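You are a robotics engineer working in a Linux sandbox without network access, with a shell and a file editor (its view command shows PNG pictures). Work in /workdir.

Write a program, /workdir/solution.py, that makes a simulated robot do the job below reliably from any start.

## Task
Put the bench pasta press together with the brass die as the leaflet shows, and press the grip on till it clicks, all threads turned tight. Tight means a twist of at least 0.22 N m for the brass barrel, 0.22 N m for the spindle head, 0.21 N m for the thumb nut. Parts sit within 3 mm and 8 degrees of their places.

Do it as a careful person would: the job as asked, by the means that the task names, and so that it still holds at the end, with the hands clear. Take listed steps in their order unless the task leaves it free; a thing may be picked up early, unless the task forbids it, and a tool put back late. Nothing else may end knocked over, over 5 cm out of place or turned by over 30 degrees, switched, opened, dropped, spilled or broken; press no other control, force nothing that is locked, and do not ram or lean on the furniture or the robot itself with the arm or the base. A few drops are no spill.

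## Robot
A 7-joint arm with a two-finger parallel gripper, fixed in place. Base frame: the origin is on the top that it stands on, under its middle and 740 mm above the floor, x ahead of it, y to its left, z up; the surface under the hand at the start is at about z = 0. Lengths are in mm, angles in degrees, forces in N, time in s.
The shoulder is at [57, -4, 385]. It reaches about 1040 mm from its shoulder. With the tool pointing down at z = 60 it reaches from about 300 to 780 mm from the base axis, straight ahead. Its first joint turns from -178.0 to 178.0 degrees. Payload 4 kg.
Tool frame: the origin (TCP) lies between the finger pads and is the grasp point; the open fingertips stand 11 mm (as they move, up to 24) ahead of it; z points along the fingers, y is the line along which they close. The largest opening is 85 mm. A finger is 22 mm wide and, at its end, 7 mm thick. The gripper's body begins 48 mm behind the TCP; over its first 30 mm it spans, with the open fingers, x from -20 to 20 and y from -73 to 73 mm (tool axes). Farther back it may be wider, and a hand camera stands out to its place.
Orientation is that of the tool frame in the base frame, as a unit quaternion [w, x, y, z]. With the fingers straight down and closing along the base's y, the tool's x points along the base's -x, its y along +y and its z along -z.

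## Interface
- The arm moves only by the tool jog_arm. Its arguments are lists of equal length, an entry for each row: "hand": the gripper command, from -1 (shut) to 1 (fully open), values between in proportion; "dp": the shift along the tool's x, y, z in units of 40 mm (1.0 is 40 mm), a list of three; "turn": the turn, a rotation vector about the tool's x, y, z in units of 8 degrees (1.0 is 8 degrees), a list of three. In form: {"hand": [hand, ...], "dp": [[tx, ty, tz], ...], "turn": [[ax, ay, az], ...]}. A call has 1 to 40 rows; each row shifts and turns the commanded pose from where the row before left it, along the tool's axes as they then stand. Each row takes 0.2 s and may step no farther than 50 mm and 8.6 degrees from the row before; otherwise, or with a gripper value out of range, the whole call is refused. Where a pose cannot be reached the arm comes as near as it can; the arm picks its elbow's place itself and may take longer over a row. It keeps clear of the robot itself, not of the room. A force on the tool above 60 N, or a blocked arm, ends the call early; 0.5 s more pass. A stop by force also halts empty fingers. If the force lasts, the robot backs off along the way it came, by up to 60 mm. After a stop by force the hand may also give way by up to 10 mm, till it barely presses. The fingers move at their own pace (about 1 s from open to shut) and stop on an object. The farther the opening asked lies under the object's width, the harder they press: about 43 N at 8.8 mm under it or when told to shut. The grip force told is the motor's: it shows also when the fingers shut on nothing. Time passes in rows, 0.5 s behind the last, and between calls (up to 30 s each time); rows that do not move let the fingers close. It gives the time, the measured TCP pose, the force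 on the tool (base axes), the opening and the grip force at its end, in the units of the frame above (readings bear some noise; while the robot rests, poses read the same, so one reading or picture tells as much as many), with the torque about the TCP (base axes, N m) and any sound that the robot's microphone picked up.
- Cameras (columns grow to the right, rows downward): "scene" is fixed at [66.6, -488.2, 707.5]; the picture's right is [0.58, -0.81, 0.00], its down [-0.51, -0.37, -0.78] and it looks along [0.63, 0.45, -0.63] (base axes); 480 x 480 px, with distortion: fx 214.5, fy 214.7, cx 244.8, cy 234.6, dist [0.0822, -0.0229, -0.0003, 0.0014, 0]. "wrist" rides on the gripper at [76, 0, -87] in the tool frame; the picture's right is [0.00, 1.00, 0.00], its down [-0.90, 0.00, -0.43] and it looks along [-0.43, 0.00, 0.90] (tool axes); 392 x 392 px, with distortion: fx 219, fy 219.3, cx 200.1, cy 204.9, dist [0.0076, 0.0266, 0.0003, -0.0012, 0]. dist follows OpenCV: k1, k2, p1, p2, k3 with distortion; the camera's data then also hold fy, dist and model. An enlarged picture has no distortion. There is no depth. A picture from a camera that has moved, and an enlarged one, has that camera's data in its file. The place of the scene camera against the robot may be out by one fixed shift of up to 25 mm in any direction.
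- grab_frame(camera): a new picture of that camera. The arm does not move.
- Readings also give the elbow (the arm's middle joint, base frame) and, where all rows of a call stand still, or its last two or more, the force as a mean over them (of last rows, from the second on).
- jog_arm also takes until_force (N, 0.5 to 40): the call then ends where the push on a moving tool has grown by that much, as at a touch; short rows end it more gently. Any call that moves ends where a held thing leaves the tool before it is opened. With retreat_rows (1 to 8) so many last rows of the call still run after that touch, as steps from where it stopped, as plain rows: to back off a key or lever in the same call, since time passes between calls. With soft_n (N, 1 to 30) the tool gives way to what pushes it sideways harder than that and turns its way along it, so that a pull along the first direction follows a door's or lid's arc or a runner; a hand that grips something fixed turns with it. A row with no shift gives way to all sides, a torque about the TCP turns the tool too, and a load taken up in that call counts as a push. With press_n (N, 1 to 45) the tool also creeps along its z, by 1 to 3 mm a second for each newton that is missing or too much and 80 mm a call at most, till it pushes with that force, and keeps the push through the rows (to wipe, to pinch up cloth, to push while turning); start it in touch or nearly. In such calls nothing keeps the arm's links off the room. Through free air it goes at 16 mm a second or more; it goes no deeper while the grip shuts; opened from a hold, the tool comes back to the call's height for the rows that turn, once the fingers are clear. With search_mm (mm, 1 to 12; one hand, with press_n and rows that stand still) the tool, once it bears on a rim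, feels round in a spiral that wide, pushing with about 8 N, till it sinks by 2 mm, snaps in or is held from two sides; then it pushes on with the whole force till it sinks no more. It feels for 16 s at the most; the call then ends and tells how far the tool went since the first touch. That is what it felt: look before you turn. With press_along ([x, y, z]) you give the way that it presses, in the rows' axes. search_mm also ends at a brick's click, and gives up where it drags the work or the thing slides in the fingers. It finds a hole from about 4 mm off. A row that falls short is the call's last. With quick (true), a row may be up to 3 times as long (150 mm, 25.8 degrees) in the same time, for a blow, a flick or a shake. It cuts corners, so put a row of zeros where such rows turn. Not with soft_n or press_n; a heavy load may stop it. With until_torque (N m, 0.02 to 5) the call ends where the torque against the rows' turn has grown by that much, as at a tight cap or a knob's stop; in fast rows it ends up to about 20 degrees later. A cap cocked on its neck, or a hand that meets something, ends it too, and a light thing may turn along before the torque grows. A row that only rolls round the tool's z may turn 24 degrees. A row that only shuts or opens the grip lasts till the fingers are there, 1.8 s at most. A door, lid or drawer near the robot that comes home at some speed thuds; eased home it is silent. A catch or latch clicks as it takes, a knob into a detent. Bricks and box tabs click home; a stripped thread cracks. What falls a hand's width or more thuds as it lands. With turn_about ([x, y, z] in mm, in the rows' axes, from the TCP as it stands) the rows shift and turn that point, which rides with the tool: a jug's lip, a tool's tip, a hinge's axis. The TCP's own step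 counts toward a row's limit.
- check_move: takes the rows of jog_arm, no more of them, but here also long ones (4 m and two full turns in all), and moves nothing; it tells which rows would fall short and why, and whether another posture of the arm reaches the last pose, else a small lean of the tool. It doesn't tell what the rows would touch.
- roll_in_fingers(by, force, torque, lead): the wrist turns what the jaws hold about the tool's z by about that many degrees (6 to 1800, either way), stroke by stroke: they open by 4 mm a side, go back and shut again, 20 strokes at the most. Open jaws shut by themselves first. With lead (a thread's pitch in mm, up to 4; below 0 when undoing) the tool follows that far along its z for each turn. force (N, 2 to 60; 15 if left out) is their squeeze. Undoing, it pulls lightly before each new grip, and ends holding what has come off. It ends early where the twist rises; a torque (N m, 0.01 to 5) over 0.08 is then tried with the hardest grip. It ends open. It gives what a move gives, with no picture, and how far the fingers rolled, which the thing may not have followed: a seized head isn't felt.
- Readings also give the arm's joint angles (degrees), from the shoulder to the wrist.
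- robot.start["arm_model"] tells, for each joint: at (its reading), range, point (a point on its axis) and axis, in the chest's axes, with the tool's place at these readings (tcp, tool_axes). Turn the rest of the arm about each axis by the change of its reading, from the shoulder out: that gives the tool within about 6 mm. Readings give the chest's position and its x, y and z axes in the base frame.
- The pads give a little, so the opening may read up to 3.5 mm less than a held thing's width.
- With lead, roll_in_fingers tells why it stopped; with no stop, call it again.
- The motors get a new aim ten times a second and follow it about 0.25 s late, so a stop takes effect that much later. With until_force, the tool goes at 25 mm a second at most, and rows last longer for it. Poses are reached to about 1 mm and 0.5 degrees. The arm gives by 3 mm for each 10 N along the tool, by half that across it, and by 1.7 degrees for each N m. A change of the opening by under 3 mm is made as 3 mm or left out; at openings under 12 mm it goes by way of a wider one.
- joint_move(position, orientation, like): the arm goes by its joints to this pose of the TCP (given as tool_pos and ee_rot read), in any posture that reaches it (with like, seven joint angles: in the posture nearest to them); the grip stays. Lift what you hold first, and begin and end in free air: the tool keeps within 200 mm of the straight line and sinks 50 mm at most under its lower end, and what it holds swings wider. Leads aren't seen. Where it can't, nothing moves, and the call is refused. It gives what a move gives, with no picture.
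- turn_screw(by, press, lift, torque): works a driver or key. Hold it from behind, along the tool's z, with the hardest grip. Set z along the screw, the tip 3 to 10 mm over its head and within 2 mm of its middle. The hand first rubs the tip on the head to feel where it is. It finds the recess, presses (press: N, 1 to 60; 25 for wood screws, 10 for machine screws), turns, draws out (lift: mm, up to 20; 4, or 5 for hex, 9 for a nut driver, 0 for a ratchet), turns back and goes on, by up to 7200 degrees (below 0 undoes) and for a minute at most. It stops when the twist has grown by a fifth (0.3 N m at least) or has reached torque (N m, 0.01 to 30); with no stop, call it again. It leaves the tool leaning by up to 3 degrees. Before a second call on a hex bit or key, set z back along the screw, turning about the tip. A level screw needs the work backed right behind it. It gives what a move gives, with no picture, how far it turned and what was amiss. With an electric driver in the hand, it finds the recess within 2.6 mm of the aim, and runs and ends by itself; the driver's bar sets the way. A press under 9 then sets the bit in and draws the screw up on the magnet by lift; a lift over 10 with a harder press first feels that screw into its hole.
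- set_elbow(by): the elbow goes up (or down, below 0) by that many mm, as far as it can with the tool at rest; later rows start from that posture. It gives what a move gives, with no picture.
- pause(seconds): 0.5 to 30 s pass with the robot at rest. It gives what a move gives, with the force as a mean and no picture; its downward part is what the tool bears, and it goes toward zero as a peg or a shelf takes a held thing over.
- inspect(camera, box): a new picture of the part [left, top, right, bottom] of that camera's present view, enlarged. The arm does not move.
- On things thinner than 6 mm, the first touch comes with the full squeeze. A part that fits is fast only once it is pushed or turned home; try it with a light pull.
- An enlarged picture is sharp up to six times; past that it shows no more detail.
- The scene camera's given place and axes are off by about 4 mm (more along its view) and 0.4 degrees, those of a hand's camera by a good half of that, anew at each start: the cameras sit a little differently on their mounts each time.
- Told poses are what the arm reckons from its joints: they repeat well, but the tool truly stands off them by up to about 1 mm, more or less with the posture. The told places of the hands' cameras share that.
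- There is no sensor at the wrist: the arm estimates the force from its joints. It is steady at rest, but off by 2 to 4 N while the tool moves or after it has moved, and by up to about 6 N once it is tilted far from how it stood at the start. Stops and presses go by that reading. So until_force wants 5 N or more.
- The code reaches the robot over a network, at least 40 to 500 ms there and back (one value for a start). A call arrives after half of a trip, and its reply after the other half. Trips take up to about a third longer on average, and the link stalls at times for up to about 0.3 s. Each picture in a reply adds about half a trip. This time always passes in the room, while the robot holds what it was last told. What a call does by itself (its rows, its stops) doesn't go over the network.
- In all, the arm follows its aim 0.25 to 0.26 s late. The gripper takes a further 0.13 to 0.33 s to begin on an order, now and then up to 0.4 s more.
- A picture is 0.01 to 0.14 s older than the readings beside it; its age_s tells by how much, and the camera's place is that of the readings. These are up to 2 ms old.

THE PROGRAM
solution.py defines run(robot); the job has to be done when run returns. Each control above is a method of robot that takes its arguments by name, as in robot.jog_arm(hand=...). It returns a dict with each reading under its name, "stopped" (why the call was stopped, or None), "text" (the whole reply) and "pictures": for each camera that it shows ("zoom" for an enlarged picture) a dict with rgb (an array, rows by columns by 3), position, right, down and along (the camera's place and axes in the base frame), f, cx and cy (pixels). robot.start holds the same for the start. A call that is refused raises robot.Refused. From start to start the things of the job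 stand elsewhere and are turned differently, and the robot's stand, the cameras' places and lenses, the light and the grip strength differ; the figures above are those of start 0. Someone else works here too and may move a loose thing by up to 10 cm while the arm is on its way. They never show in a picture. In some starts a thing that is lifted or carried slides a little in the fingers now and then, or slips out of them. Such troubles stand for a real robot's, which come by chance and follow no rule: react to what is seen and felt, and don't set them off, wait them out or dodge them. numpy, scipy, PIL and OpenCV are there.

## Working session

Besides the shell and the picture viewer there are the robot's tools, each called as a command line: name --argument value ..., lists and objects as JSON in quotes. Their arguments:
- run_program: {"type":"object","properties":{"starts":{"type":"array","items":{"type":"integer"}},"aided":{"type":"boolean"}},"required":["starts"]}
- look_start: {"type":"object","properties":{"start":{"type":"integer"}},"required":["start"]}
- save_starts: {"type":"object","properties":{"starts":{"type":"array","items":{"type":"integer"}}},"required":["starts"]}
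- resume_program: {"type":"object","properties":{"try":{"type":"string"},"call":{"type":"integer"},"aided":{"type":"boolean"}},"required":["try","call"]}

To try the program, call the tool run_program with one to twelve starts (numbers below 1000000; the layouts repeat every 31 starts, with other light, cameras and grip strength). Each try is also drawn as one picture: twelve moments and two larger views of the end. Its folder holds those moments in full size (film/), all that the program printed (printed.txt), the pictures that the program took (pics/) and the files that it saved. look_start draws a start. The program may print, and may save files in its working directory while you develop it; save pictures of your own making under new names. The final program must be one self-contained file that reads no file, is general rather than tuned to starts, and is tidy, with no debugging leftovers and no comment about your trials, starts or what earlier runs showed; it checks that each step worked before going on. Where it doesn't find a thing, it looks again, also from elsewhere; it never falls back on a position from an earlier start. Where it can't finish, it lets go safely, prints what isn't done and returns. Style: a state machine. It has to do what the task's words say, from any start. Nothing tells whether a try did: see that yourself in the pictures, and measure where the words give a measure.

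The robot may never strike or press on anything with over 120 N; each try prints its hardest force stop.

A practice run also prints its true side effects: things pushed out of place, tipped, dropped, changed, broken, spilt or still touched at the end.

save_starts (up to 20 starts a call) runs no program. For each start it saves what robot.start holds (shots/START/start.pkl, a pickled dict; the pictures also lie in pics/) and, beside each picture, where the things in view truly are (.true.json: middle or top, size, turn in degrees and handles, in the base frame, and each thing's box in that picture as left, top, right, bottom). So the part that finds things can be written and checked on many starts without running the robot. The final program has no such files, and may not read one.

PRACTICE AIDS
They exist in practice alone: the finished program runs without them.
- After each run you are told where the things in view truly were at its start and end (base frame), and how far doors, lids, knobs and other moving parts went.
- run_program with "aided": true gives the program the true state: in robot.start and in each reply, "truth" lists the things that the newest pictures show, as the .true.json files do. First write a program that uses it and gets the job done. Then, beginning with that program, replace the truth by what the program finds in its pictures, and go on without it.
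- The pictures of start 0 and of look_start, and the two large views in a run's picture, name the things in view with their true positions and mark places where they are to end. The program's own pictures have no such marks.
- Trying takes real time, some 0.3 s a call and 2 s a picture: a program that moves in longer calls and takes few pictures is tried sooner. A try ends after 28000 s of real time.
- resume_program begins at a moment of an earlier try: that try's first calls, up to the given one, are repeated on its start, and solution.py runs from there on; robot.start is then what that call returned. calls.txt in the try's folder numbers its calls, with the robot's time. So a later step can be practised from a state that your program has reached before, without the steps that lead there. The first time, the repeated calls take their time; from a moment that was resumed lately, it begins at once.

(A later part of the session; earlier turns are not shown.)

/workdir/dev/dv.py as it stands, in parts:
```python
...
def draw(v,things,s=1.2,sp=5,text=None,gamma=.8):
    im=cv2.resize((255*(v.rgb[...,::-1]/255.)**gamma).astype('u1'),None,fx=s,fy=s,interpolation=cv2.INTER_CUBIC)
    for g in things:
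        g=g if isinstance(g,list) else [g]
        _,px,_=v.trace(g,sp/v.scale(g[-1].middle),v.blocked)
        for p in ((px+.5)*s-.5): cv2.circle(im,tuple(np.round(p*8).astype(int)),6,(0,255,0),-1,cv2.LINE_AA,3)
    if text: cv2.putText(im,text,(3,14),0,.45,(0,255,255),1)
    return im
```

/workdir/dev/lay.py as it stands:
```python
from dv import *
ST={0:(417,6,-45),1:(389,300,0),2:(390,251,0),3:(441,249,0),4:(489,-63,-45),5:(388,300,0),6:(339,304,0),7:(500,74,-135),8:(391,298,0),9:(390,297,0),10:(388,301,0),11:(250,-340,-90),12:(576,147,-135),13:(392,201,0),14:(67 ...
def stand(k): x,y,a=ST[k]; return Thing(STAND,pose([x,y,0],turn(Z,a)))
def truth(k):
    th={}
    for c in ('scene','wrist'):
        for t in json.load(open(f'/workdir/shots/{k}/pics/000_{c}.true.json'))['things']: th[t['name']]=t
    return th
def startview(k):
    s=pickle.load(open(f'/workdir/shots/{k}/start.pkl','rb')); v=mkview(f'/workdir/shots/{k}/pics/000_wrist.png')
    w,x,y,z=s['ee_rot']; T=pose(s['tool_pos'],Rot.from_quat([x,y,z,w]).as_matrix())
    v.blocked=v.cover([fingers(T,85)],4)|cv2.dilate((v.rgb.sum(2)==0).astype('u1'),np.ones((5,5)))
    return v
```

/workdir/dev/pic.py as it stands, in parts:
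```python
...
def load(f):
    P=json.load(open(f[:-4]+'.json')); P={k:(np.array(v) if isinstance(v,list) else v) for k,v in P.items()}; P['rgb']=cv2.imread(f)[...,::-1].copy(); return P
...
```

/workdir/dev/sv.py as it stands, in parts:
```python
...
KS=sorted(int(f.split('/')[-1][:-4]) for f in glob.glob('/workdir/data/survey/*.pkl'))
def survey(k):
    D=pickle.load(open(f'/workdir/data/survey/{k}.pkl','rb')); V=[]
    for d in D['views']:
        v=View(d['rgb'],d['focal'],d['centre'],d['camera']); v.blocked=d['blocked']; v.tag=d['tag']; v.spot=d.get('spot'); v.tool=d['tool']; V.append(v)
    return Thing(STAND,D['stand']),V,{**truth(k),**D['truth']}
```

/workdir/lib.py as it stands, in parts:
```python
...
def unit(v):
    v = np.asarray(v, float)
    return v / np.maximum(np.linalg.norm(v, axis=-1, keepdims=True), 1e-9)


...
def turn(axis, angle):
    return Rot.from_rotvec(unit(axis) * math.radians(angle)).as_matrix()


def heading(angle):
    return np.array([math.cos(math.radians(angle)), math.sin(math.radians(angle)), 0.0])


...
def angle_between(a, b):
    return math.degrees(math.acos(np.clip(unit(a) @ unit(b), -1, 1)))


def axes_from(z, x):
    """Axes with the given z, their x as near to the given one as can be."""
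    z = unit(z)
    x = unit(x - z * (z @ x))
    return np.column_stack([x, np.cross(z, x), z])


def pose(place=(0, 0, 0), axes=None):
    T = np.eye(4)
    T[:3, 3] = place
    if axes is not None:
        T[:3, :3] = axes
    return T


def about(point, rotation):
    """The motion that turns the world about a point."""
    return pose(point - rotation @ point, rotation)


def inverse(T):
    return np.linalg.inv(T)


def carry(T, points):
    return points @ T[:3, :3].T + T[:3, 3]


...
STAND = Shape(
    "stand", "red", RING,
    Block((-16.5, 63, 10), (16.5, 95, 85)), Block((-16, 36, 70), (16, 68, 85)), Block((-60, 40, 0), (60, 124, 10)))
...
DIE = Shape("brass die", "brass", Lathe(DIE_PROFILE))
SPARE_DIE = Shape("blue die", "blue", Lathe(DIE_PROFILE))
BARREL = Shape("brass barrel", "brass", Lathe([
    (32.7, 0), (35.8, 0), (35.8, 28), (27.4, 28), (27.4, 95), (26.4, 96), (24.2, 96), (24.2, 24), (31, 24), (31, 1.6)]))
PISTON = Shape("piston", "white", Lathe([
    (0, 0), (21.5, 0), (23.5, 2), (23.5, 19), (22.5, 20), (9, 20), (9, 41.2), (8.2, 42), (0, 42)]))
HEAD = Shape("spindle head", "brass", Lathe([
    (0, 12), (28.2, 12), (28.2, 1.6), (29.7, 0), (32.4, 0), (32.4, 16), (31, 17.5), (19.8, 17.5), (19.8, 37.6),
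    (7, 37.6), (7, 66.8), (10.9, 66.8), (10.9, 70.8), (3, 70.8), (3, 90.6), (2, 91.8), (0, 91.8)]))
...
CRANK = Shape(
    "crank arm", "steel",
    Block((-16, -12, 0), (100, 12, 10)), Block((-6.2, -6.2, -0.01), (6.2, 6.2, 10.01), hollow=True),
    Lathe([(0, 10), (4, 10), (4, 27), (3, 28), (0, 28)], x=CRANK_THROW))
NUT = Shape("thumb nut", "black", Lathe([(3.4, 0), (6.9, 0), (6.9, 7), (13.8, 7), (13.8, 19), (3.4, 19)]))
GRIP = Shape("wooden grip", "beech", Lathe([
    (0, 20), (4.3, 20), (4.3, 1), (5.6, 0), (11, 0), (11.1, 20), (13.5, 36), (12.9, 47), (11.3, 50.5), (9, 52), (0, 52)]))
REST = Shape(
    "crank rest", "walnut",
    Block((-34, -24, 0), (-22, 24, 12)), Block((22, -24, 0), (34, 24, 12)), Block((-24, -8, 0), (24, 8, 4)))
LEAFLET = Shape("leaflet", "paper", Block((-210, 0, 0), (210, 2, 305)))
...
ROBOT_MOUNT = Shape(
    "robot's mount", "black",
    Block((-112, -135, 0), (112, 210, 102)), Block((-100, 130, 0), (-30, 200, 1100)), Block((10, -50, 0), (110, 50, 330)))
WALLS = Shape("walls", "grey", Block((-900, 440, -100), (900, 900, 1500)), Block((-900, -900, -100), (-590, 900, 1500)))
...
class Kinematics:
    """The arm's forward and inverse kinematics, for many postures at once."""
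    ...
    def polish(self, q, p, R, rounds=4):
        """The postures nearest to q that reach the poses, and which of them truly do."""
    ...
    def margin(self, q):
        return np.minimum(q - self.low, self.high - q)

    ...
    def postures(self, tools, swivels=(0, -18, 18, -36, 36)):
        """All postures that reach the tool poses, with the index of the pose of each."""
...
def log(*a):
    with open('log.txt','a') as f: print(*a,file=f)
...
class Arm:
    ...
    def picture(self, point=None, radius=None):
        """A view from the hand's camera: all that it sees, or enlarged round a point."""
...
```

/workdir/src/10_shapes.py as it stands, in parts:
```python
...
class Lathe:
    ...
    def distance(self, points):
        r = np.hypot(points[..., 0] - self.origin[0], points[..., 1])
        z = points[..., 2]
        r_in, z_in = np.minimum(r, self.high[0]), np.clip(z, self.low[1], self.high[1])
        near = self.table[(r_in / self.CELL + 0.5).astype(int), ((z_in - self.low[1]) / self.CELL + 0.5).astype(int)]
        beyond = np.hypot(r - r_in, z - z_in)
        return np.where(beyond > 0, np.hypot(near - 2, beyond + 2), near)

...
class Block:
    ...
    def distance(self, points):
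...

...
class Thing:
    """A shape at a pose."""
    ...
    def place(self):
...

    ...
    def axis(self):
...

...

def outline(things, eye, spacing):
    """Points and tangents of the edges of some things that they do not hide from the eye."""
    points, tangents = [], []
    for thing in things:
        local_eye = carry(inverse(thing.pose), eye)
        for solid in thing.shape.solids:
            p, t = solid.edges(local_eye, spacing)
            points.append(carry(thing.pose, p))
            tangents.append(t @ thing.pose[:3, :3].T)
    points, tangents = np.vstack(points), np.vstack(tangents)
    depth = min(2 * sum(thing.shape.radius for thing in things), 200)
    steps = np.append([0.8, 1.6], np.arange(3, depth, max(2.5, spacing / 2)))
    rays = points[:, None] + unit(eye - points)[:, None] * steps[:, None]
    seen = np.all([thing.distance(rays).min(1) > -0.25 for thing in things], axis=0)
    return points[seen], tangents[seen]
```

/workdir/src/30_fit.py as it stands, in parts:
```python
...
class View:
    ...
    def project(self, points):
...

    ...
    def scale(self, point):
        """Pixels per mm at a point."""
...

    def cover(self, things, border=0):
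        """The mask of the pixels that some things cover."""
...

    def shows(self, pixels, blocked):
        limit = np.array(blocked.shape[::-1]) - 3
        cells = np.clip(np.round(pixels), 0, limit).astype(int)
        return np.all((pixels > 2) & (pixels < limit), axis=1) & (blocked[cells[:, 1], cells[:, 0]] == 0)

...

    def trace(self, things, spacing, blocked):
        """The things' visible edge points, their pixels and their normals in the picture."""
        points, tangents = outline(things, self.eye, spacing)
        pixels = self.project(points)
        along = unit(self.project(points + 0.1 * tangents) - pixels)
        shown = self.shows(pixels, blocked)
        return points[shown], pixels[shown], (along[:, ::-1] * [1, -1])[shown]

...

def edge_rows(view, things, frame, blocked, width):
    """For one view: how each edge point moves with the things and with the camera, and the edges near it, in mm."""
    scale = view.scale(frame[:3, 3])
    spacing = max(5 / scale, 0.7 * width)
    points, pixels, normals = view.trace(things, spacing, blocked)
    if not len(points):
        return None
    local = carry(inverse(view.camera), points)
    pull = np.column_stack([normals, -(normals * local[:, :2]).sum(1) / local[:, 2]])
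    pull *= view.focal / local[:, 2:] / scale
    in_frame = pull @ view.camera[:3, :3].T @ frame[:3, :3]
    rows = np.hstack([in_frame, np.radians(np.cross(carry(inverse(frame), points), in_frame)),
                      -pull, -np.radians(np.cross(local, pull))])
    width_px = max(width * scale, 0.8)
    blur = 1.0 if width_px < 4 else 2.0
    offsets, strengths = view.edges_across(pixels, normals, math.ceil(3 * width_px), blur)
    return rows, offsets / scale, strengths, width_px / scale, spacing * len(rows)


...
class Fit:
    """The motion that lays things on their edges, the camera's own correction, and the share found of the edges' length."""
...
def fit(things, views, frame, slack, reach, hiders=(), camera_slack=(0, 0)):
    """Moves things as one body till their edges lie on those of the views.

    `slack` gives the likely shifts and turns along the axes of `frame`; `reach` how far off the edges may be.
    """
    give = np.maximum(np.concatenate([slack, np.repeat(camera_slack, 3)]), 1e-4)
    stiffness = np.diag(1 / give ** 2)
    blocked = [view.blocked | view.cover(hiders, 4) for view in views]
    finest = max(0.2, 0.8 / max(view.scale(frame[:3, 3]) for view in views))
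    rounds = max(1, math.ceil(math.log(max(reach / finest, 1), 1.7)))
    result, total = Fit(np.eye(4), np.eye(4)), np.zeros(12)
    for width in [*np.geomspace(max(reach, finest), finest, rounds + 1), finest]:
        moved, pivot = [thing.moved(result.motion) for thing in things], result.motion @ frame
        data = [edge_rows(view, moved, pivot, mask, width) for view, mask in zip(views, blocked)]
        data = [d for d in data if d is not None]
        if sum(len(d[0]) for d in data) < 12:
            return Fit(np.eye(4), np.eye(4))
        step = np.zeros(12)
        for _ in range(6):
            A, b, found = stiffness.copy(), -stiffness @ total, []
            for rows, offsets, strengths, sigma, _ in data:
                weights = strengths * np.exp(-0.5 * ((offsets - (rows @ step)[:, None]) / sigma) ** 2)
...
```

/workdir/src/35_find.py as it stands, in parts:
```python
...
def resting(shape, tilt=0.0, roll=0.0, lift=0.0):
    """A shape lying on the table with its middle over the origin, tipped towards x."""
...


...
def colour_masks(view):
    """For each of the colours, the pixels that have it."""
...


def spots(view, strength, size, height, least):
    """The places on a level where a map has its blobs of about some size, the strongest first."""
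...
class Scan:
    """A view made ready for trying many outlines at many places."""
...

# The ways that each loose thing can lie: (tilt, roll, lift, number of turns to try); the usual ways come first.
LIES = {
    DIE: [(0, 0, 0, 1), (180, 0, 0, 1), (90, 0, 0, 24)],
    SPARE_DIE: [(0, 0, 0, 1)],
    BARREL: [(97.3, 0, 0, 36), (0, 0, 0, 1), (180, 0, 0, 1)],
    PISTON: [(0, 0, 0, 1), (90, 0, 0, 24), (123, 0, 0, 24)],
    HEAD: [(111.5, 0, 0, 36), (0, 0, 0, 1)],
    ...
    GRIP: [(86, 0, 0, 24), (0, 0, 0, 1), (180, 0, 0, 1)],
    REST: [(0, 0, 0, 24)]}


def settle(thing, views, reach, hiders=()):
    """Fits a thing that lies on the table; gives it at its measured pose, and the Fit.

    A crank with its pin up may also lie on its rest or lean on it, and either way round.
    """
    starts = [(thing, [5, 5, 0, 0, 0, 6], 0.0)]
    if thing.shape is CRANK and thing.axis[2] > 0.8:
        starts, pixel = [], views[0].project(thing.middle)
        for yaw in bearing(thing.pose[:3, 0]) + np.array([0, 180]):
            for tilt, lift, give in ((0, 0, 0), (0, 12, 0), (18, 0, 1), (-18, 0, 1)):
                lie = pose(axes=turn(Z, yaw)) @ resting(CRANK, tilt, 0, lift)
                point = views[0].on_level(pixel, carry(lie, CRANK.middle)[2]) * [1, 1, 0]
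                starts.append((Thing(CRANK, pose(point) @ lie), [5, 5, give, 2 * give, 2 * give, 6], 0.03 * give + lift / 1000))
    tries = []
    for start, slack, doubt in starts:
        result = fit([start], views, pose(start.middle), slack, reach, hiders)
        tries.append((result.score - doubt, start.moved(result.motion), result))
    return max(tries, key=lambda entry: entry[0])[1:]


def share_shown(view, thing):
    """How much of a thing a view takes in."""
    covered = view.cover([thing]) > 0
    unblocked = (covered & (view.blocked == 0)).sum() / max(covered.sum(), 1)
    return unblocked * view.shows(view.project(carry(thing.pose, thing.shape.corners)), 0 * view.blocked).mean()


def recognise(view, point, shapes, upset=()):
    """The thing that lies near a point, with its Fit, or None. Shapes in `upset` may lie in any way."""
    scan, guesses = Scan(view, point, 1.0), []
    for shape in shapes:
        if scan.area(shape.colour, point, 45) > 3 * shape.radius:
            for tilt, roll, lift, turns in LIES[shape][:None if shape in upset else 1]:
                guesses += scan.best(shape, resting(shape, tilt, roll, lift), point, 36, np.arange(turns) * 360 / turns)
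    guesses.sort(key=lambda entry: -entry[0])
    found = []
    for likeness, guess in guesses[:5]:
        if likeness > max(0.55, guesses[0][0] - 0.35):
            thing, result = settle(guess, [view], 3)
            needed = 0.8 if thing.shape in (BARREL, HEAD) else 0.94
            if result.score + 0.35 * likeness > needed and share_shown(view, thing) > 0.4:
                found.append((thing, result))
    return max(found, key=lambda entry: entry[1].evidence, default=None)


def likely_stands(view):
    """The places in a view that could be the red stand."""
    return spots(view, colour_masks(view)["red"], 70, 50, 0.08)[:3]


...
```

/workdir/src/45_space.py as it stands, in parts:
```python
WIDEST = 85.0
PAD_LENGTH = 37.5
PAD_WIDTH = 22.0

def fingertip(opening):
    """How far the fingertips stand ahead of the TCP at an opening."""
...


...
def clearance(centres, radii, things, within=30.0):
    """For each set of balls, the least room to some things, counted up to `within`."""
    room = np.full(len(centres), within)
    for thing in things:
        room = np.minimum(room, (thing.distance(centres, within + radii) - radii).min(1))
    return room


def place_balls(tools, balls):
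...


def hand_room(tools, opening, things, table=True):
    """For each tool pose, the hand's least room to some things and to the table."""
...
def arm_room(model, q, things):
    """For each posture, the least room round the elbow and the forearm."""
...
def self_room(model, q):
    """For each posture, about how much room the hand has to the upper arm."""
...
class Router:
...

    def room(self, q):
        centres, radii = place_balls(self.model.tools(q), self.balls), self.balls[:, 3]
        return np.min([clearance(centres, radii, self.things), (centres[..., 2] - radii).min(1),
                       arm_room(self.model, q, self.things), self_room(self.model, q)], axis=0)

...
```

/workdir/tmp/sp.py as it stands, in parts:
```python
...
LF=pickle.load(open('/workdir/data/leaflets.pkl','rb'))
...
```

```bash
cd /workdir
python - <<'E'
import re
def sub(path,old,new):
    s=open(path).read(); assert old in s,(path,old); open(path,'w').write(s.replace(old,new))
sub('src/10_shapes.py','''def outline(things, eye, spacing):
    """Points and tangents of the edges of some things that they do not hide from the eye."""''','''def in_sight(points, eye, things, step=2.5):
    """Which of some points none of the things hides from the eye."""
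    seen = np.ones(len(points), bool)
    sights = unit(eye - points)
    for thing in things:
        along = ((thing.middle - points) * sights).sum(1)
        aside = np.linalg.norm(thing.middle - points - along[:, None] * sights, axis=1)
        near = seen & (aside < thing.shape.radius) & (along > -thing.shape.radius)
        if near.any():
            far = min(along[near].max() + thing.shape.radius, np.linalg.norm(eye - points[near], axis=1).min())
            steps = np.append([0.8, 1.6], np.arange(max(3, along[near].min() - thing.shape.radius), far, step))
            seen[near] = thing.distance(points[near, None] + sights[near, None] * steps[:, None]).min(1) > -0.25
    return seen


def outline(things, eye, spacing, hiders=()):
    """Points and tangents of the edges of some things that neither they nor the hiders keep from the eye."""''')
sub('src/10_shapes.py','''    depth = min(2 * sum(thing.shape.radius for thing in things), 200)
    steps = np.append([0.8, 1.6], np.arange(3, depth, max(2.5, spacing / 2)))
    rays = points[:, None] + unit(eye - points)[:, None] * steps[:, None]
    seen = np.all([thing.distance(rays).min(1) > -0.25 for thing in things], axis=0)
''','''    seen = in_sight(points, eye, [*things, *hiders], max(2.5, spacing / 2))
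''')
sub('src/30_fit.py','''    def trace(self, things, spacing, blocked):
        """The things' visible edge points, their pixels and their normals in the picture."""
        points, tangents = outline(things, self.eye, spacing)''','''    def trace(self, things, spacing, hiders=()):
        """The things' visible edge points, their pixels and their normals in the picture."""
        points, tangents = outline(things, self.eye, spacing, hiders)''')
sub('src/30_fit.py',"shown = self.shows(pixels, blocked)","shown = self.shows(pixels)")
sub('src/30_fit.py','''    def shows(self, pixels, blocked):
        limit = np.array(blocked.shape[::-1]) - 3
        cells = np.clip(np.round(pixels), 0, limit).astype(int)
        return np.all((pixels > 2) & (pixels < limit), axis=1) & (blocked[cells[:, 1], cells[:, 0]] == 0)''','''    def shows(self, pixels):
        """Which of some pixels lie in the picture with nothing in their way."""
        limit = np.array(self.blocked.shape[::-1]) - 3
        cells = np.clip(np.round(pixels), 0, limit).astype(int)
        return np.all((pixels > 2) & (pixels < limit), axis=1) & (self.blocked[cells[:, 1], cells[:, 0]] == 0)

    def share_shown(self, thing):
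        return self.shows(self.project(carry(thing.pose, thing.shape.corners))).mean()''')
sub('src/30_fit.py',"def edge_rows(view, things, frame, blocked, width):","def edge_rows(view, things, frame, hiders, width):")
sub('src/30_fit.py',"view.trace(things, spacing, blocked)","view.trace(things, spacing, hiders)")
sub('src/30_fit.py',"    blocked = [view.blocked | view.cover(hiders, 4) for view in views]\n","")
sub('src/30_fit.py',"data = [edge_rows(view, moved, pivot, mask, width) for view, mask in zip(views, blocked)]","data = [edge_rows(view, moved, pivot, hiders, width) for view in views]")
s=open('src/35_find.py').read()
i=s.index("def share_shown("); j=s.index("def recognise(")
s=s[:i]+'''def refine(thing, views, hiders):
    """Fits a thing in views from several sides, where it may also lean on something; gives it, and the Fit."""
    thing, result = settle(thing, views, 4, hiders)
    tries, starts = [(result.score + 0.04, thing, result)], [thing]
    if thing.shape is CRANK:
        starts += [thing.moved(about(thing.middle, turn(heading(side), 12) @ turn(thing.axis, flip)))
                   for side in range(0, 360, 90) for flip in (0, 180)]
    for start in starts:
        result = fit([start], views, pose(start.middle), [4, 4, 4, 5, 5, 5], 5, hiders)
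        tries.append((result.score, start.moved(result.motion), result))
    return max(tries, key=lambda entry: entry[0])[1:]


'''+s[j:]
s=s.replace("share_shown(view, thing) > 0.4","view.share_shown(thing) > 0.35")
s=s.replace('''def likely_stands(view):''','''def recognise_rest(view, point, hiders):
    """The crank's rest if it is within 90 mm of a point, or None; it is too like the table to make a spot."""
    tries = [settle(guess, [view], 3, hiders)
             for _, guess in Scan(view, point, 1.3).best(REST, resting(REST), point, 90, range(0, 180, 10), 3)]
    rest, result = max(tries, key=lambda entry: entry[1].evidence)
    log('rest?', [(np.round(t.place[:2]).tolist(), round(r.score, 2), round(r.length)) for t, r in tries])
    return rest if result.score > 0.6 and result.length > 150 else None


def likely_parts(view, known):
    """The places in a view that could be parts other than the known ones."""
    colours = colour_masks(view)
    marks = np.any([colours[shape.colour] for shape in LIES], axis=0)
    return spots(view, marks & (view.cover(known, 3) == 0), 26, 15, 0.08)


def likely_stands(view):''')
s=s.replace(''',
    REST: [(0, 0, 0, 24)]}''','}')
s=s.replace("# The ways that each loose thing can lie: (tilt, roll, lift, number of turns to try); the usual ways come first.","# The ways that each part can lie, as (tilt, roll, number of turns to try); the usual way comes first.")
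i=s.index("LIES = {"); j=s.index("def settle(")
s=s[:i]+re.sub(r"\((-?[\d.]+), (-?\d+), 0, (\d+)\)",r"(\1, \2, \3)",s[i:j])+s[j:]
s=s.replace("for tilt, roll, lift, turns in LIES[shape]","for tilt, roll, turns in LIES[shape]").replace("resting(shape, tilt, roll, lift), point, 36","resting(shape, tilt, roll), point, 36")
open('src/35_find.py','w').write(s)
sub('dev/dv.py',"v.trace(g,sp/v.scale(g[-1].middle),v.blocked)","v.trace(g,sp/v.scale(g[-1].middle))")
sub('src/45_space.py','''    def room(self, q):
        centres, radii = place_balls(self.model.tools(q), self.balls), self.balls[:, 3]
        return np.min([clearance(centres, radii, self.things), (centres[..., 2] - radii).min(1),
                       arm_room(self.model, q, self.things), self_room(self.model, q)], axis=0)''','''    def tool_room(self, tools):
        """For each tool pose, the least room round the hand and what it holds."""
        centres, radii = place_balls(tools, self.balls), self.balls[:, 3]
        return np.minimum(clearance(centres, radii, self.things), (centres[..., 2] - radii).min(1))

    def room(self, q):
        return np.min([self.tool_room(self.model.tools(q)), arm_room(self.model, q, self.things), self_room(self.model, q)], axis=0)''')
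E
cat > src/60_plan.py <<'E'
# ---------------------------------------------------------------- planning grasps

STAND_OFF = 55.0
LIFT = 30.0
DOWN = axes_from(-Z, -X)


@dataclass(eq=False)
class Hold:
    """The tool's pose in a part's frame, with the width between the pads."""

    tool: np.ndarray
    width: float
    cost: float = 0.0

    def spun(self, angle):
        return Hold(pose(axes=turn(Z, angle)) @ self.tool, self.width, self.cost)

    def depths(self, points):
        """How far inside the outline of the pads some points of the part lie."""
        x, _, z = carry(inverse(self.tool), points).T
        behind = fingertip(self.width) - z
        return np.min([PAD_WIDTH / 2 - np.abs(x), behind, PAD_LENGTH - behind], axis=0)


def hold_at(point, width, bite, pitch=0.0):
    """The hold with a point `bite` behind the fingertips, the tool leaning by `pitch` from the part's axis."""
    axes = turn(Y, pitch) @ DOWN
    return Hold(pose(point - axes[:, 2] * (fingertip(width) - bite), axes), width)


def clear_of_part(shape, holds):
    """Those of some holds of one width in which the hand touches the part with the pads alone."""
    if not holds:
        return []
    part, width = [Thing(shape, pose(Z * 1000))], holds[0].width
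    tools = part[0].pose @ np.array([hold.tool for hold in holds])
    free = hand_room(tools, width + 4, part) > 1
    for back in (0, 15, 30):
        free &= hand_room(tools @ pose(-Z * back), min(width + 12, WIDEST), part) > 3
    return [hold for hold, ok in zip(holds, free) if ok]


def round_holds(shape, seats, balance):
    """The sound holds on a round part; a seat is a stretch (low, high, width) that the pads can bear on."""
    holds = []
    for low, high, width in seats:
        line = np.arange(low + 0.5, high)[:, None] * Z
        for pitch in range(-130, 131, 10):
            for bite in (2, 5, 8, 12, 17):
                found = []
                for height in np.linspace(low + 2, high - 2, max(4, int(high - low) // 4)):
                    hold = hold_at(Z * height, width, bite, pitch)
                    depths = hold.depths(line)
                    contact = line[depths > 0.5, 2]
                    if len(contact) >= 7 and depths.max() >= 4:
                        hold.cost = 12 / len(contact) + 3 / depths.max() + abs(contact.mean() - balance) / 60
                        found.append(hold)
                found = clear_of_part(shape, found)
                if found:
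                    holds += dict.fromkeys([min(found, key=lambda hold: hold.cost), found[len(found) // 2], found[-1]])
    return holds


def crank_holds():
    """The sound holds across the crank's width; near its hole they bear a push best."""
    flank = np.array([(x, 0, z) for x in range(-15, 100, 2) for z in (1, 3, 5, 7, 9)], float)
    holds = []
    for x in (18, 30, 44, 60):
        for pitch in range(-180, 180, 15):
            for bite in (2, 4, 7):
                hold = hold_at(np.array([x, 0, 5]), 24, bite, pitch)
                area = 4 * np.count_nonzero(hold.depths(flank) >= 0)
                for side, doubt in ((0, 0), (180, 0.3)):
                    holds.append(Hold(hold.tool @ pose(axes=turn(Z, side)), 24, 100 / area + x / 50 + doubt))
    return clear_of_part(CRANK, holds)


# For each round part: the stretches that the pads can bear on, and the height of its centre of weight.
SEATS = {
    DIE: ([(6, 17.5, 53)], 10), BARREL: ([(28, 96, 54.8)], 38), PISTON: ([(20, 42, 18), (2, 19, 47)], 25),
    HEAD: ([(17.5, 37.6, 39), (0, 16, 64.8)], 24), NUT: ([(7, 19, 27.6)], 12), GRIP: ([(30, 50, 26.5)], 30)}


@cache
def holds_on(shape):
    return crank_holds() if shape is CRANK else round_holds(shape, *SEATS[shape])


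@dataclass
class Reach:
    """A way to take hold of a thing or to let go of it."""

    tool: np.ndarray
    posture: np.ndarray
    opening: float
    cost: float


@dataclass
class Transfer:
    """How a part is taken so that it can be set down again."""

    hold: Hold
    take: Reach
    cost: float


def lean_cost(tools):
    """Nothing for a tool that points down, one for a level one."""
    return (1 + tools[..., 2, 2]) ** 2


def level_jaws(tools, slope):
    return np.abs(tools[..., 2, 1]) < slope


class Planner:
    """Chooses grasps and set-downs that the arm can reach among the things about."""

    def __init__(self, model, things):
        self.model, self.things = model, things

    def reaches(self, tools, width):
        """For each tool pose the best Reach, or None; the hand must be able to back out of it and to rise from it."""
        result = [None] * len(tools)
        live = np.flatnonzero(hand_room(tools, width, []) > 3.5)
        room, opening = np.full(len(live), -np.inf), np.zeros(len(live))
        for wide in np.minimum(width + np.array([22, 11]), WIDEST):
            tight = np.flatnonzero(room < 6)
            at = tools[live[tight]]
            ways = [at, at @ pose(-Z * STAND_OFF / 2), at @ pose(-Z * STAND_OFF), pose(Z * LIFT) @ at]
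            free = np.min([hand_room(way, wide, self.things, table=False) for way in ways], axis=0)
            better = (hand_room(at, wide, []) > 3.5) & (free > room[tight] + 1)
            room[tight[better]], opening[tight[better]] = free[better], wide
        live, opening, room = live[room > 2], opening[room > 2], room[room > 2]
        q, index = self.model.postures(tools[live])
        if not len(q):
            return result
        at = tools[live][index]
        strain = self.model.strain(q)
        for way in (at @ pose(-Z * STAND_OFF), pose(Z * LIFT) @ at):
            moved, good = self.model.polish(q, way[:, :3, 3], way[:, :3, :3], 3)
            good &= self.model.margin(moved).min(1) > 4
            strain = np.where(good, np.maximum(strain, self.model.strain(moved)), np.inf)
        strain[(arm_room(self.model, q, self.things) < 15) | (self_room(self.model, q) < 30)] = np.inf
        cost = strain + 1.5 * np.maximum(1 - room[index] / 14, 0) ** 2 + 0.3 * (opening[index] < width + 15)
        for k in np.argsort(-cost):
            if np.isfinite(cost[k]):
                result[live[index[k]]] = Reach(at[k], q[k], opening[index[k]], cost[k] + lean_cost(at[k]))
        return result

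    def take(self, thing, hold, shunned):
        """The best way to take a thing with a hold, turned round the thing's axis if it is round; or None."""
        spins = [hold] if thing.shape is CRANK else [hold.spun(angle) for angle in range(0, 360, 15)]
        tools = thing.pose @ np.array([spun.tool for spun in spins])
        usable = np.flatnonzero(level_jaws(tools, 0.45) & (tools[:, 2, 2] < -0.1))
        found = [(spins[k], reach) for k, reach in zip(usable, self.reaches(tools[usable], hold.width)) if reach]
        for _, reach in found:
            alike = [np.linalg.norm(reach.tool[:3, 3] - tool[:3, 3]) < 12 and abs(reach.tool[:3, 1] @ tool[:3, 1]) > 0.9
                     for tool in shunned]
            reach.cost += hold.cost + 3 * reach.tool[2, 1] ** 2 + 2 * sum(alike)
        return min(found, key=lambda entry: entry[1].cost, default=None)

    def set_down(self, hold, goals):
        """The best Reach that leaves a held part at one of some poses, or None."""
        tools = goals @ hold.tool
        reaches = self.reaches(tools[level_jaws(tools, 0.2)], hold.width)
        return min(filter(None, reaches), key=lambda reach: reach.cost, default=None)

    def transfer(self, thing, goals, shunned=(), patience=60):
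        """The cheapest Transfer found that takes a thing to one of some poses, or None."""
        spins = np.array([pose(axes=turn(Z, angle)) for angle in range(0, 1 if thing.shape is CRANK else 360, 15)])

        def least_lean(poses, hold):
            tools = (poses @ hold.tool).reshape(-1, 4, 4)
            tools = tools[level_jaws(tools, 0.45)]
            tools = tools[np.argsort(lean_cost(tools), kind="stable")[:24:3]]
            free = hand_room(tools, min(hold.width + 11, WIDEST), self.things) > 2
            return lean_cost(tools[free]).min(initial=np.inf)

        holds = holds_on(thing.shape)
        bounds = [hold.cost + least_lean(thing.pose @ spins, hold) + least_lean(goals, hold) for hold in holds]
        best = None
        for k in np.argsort(bounds)[:patience]:
            if bounds[k] >= (best.cost - 0.3 if best else np.inf):
                break
            taken = self.take(thing, holds[k], shunned)
            leave = taken and self.set_down(taken[0], goals)
            if leave and (best is None or taken[1].cost + leave.cost < best.cost):
                best = Transfer(*taken, taken[1].cost + leave.cost)
        return best


def viewpoints(point, distance, slant):
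    """Tool poses whose camera sees a point clear of the fingers, with how far each is from the distance and slant asked."""
    tools, misses = [], []
    for side in range(0, 360, 30):
        for lean in (-50, -38, -25, -12, 0, 12, 25, 38, 50):
            for aside in (2, 13, 24):
                for far in (distance, distance + 70, distance + 160):
                    axes = turn(Z, side) @ turn(Y, aside - lean) @ DOWN
                    eye = point + far * turn(Z, side) @ turn(Y, -lean) @ Z
                    tools.append(pose(eye - axes @ CAMERA_PLACE, axes))
                    misses.append(abs(abs(lean) - slant) / 12 + (far - distance) / 80 + abs(aside - 13) / 60)
    return np.array(tools), np.array(misses)


E
sed -i 's/^PAD_WIDTH = 22.0/PAD_WIDTH = 22.0\nCAMERA_PLACE = np.array([76.0, 0.0, -87.0])/' src/45_space.py
python - <<'E'
s=open('/workdir/src/45_space.py').read()
s=s.replace("    room = np.full(len(centres), within)\n","    room = np.full(len(centres), within)\n")
s=s.replace("WIDEST = 85.0","# ---------------------------------------------------------------- the room that the arm needs\n\nWIDEST = 85.0")
open('/workdir/src/45_space.py','w').write(s)
E
dev/build.sh; cat > tmp/mkworld.py <<'E'
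import sys; sys.path[:0]=['/workdir/dev','/workdir/tmp']
from sp import *
O=pickle.load(open('/workdir/tmp/r1.pkl','rb'))+pickle.load(open('/workdir/tmp/r2.pkl','rb'))
W={}
for k in KS:
    st,V,T=survey(k); w={'stand':st.pose,'leaflet':LF[k]}
    for o in sorted([o for o in O if o['k']==k and o['name']],key=lambda o:-o['d']): w[o['name']]=o['pose']
    if 'crank rest' in T: t=T['crank rest']; w['crank rest']=pose([*t['centre'][:2],0],turn(Z,t['yaw']))
    W[k]=w
pickle.dump(W,open('/workdir/data/worlds.pkl','wb'))
E
python tmp/mkworld.py
cat > tmp/pl.py <<'E'
import sys; sys.path[:0]=['/workdir/dev']
from lay import *
W=pickle.load(open('/workdir/data/worlds.pkl','rb'))
SH={s.name:s for s in (STAND,LEAFLET,DIE,SPARE_DIE,BARREL,PISTON,HEAD,CRANK,NUT,GRIP,REST)}
ST_=[(DIE,95.5,94),(BARREL,96,90),(PISTON,160,112),(HEAD,179.3,173.4),(CRANK,244.3,244.3),(NUT,259.6,254.3),(GRIP,256.3,254.3)]
for k in list(W)[int(sys.argv[1])::2]:
    m=Kinematics(pickle.load(open(f'/workdir/shots/{k}/start.pkl','rb'))); w={SH[n]:Thing(SH[n],p) for n,p in W[k].items()}; S=w[STAND].pose
    fix=[Thing(ROBOT_MOUNT,np.eye(4)),Thing(WALLS,S)]; out=[]; t0=time.time()
    for sh,rest,home in ST_:
        t=w.pop(sh); c=X*88*(sh is GRIP)
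        if sh is not CRANK and abs(t.axis[2])<.9: t.pose[:3,:3]=axes_from(t.axis,Z)
        tr=Planner(m,fix+list(w.values())).transfer(t,np.array([S@pose(c+Z*rest,turn(Z,a)) for a in range(0,1 if sh is CRANK else 360,15)]))
        out.append('%s/%d/%d'%(round(tr.cost,1),angle_between(tr.take.tool[:3,2],-Z),angle_between(tr.hold.tool[:3,2],-Z)) if tr else 'NONE')
        w[sh]=Thing(sh,S@pose(c+Z*home))
    print(k,*out,round(time.time()-t0),flush=True)
E
export OMP_NUM_THREADS=1; (python tmp/pl.py 0 & python tmp/pl.py 1; wait) 2>&1 | tail -20
```

```text
1 1.7/0/0 2.8/2/100 2.2/0/0 2.3/31/80 0.9/0/0 1.3/0/0 2.2/16/80 8
0 1.6/10/9 4.5/15/100 2.2/10/9 NONE 0.9/0/0 1.3/0/0 1.9/6/80 8
3 1.6/0/0 3.5/2/100 2.2/10/9 2.3/34/80 0.9/0/0 1.3/0/0 1.3/45/39 7
2 1.7/9/9 1.3/49/50 2.2/10/9 1.7/61/50 1.4/15/14 1.3/0/0 2.1/6/80 7
4 1.5/0/0 1.7/31/70 2.2/0/0 1.6/61/50 NONE 1.6/9/9 1.8/6/80 7
5 1.6/10/9 1.6/39/59 2.8/49/50 2.2/44/70 0.9/0/0 1.3/20/19 1.3/46/39 8
6 1.5/0/0 2.6/68/29 2.2/9/9 1.8/63/50 0.9/0/0 1.3/19/19 1.6/36/50 7
7 1.6/9/9 NONE 2.1/0/0 1.8/63/50 1.6/0/0 1.4/29/29 1.4/35/50 7
8 1.6/0/0 2.5/47/50 2.2/10/9 NONE 0.9/0/0 1.3/10/9 1.3/35/50 7
9 1.6/0/0 1.3/49/50 2.4/20/19 2.7/21/89 0.9/8/14 2.2/59/59 2.2/16/80 8
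10 1.6/0/0 1.2/47/50 2.6/19/19 2.9/26/89 0.9/0/0 1.3/0/0 1.3/46/39 6
11 1.7/9/9 1.4/49/50 2.2/10/9 2.6/21/89 1.0/0/0 1.4/9/9 1.5/35/50 6
15 1.7/9/9 1.3/49/50 2.1/0/0 NONE 1.1/0/0 1.3/0/0 NONE 7
18 1.5/0/0 2.0/22/80 2.1/0/0 NONE NONE 1.3/9/9 2.0/6/80 7
19 1.7/10/9 1.3/49/50 2.4/19/19 2.3/34/80 0.9/0/0 1.3/20/19 1.3/46/39 7
20 1.7/20/19 1.5/27/70 2.2/9/9 1.6/61/50 0.9/0/0 1.3/0/0 1.3/45/39 6
26 1.7/0/0 1.4/47/50 2.2/0/0 NONE 0.9/0/0 1.3/0/0 1.3/36/50 6
```

```bash
cd /workdir; ls; wc -l src/*.py; cat dev/build.sh
```

```text
data
dev
layouts.txt
lib.py
pics
runs
shots
solution.py
src
start0
tmp
   87 src/00_head.py
  192 src/10_shapes.py
   37 src/20_kit.py
  145 src/30_fit.py
  240 src/35_find.py
   89 src/40_kin.py
  147 src/45_space.py
  166 src/50_arm.py
  208 src/60_plan.py
 1311 total
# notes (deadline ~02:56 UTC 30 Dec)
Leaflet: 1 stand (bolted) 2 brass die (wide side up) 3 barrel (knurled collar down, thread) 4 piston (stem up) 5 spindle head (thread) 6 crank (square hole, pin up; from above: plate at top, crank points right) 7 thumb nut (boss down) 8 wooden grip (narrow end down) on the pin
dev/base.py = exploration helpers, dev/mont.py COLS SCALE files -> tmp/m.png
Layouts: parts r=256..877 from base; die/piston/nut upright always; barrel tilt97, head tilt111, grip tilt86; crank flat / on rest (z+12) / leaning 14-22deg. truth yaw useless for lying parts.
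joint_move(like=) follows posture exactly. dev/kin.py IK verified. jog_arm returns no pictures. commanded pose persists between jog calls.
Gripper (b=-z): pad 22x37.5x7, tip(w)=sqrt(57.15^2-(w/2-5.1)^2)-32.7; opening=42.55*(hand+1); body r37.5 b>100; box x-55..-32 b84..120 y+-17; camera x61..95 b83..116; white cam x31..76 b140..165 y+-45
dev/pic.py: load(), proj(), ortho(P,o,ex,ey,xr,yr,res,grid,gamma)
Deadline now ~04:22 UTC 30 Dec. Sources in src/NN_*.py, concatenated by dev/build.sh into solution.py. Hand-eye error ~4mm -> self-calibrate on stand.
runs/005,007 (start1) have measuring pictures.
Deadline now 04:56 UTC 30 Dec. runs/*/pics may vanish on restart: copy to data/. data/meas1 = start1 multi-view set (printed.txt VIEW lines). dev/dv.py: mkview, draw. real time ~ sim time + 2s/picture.
joint_move sometimes refuses ("found no way") -> need fallback.
#!/bin/bash
cd /workdir; cat src/*.py > lib.py; cat lib.py $@ > solution.py
```

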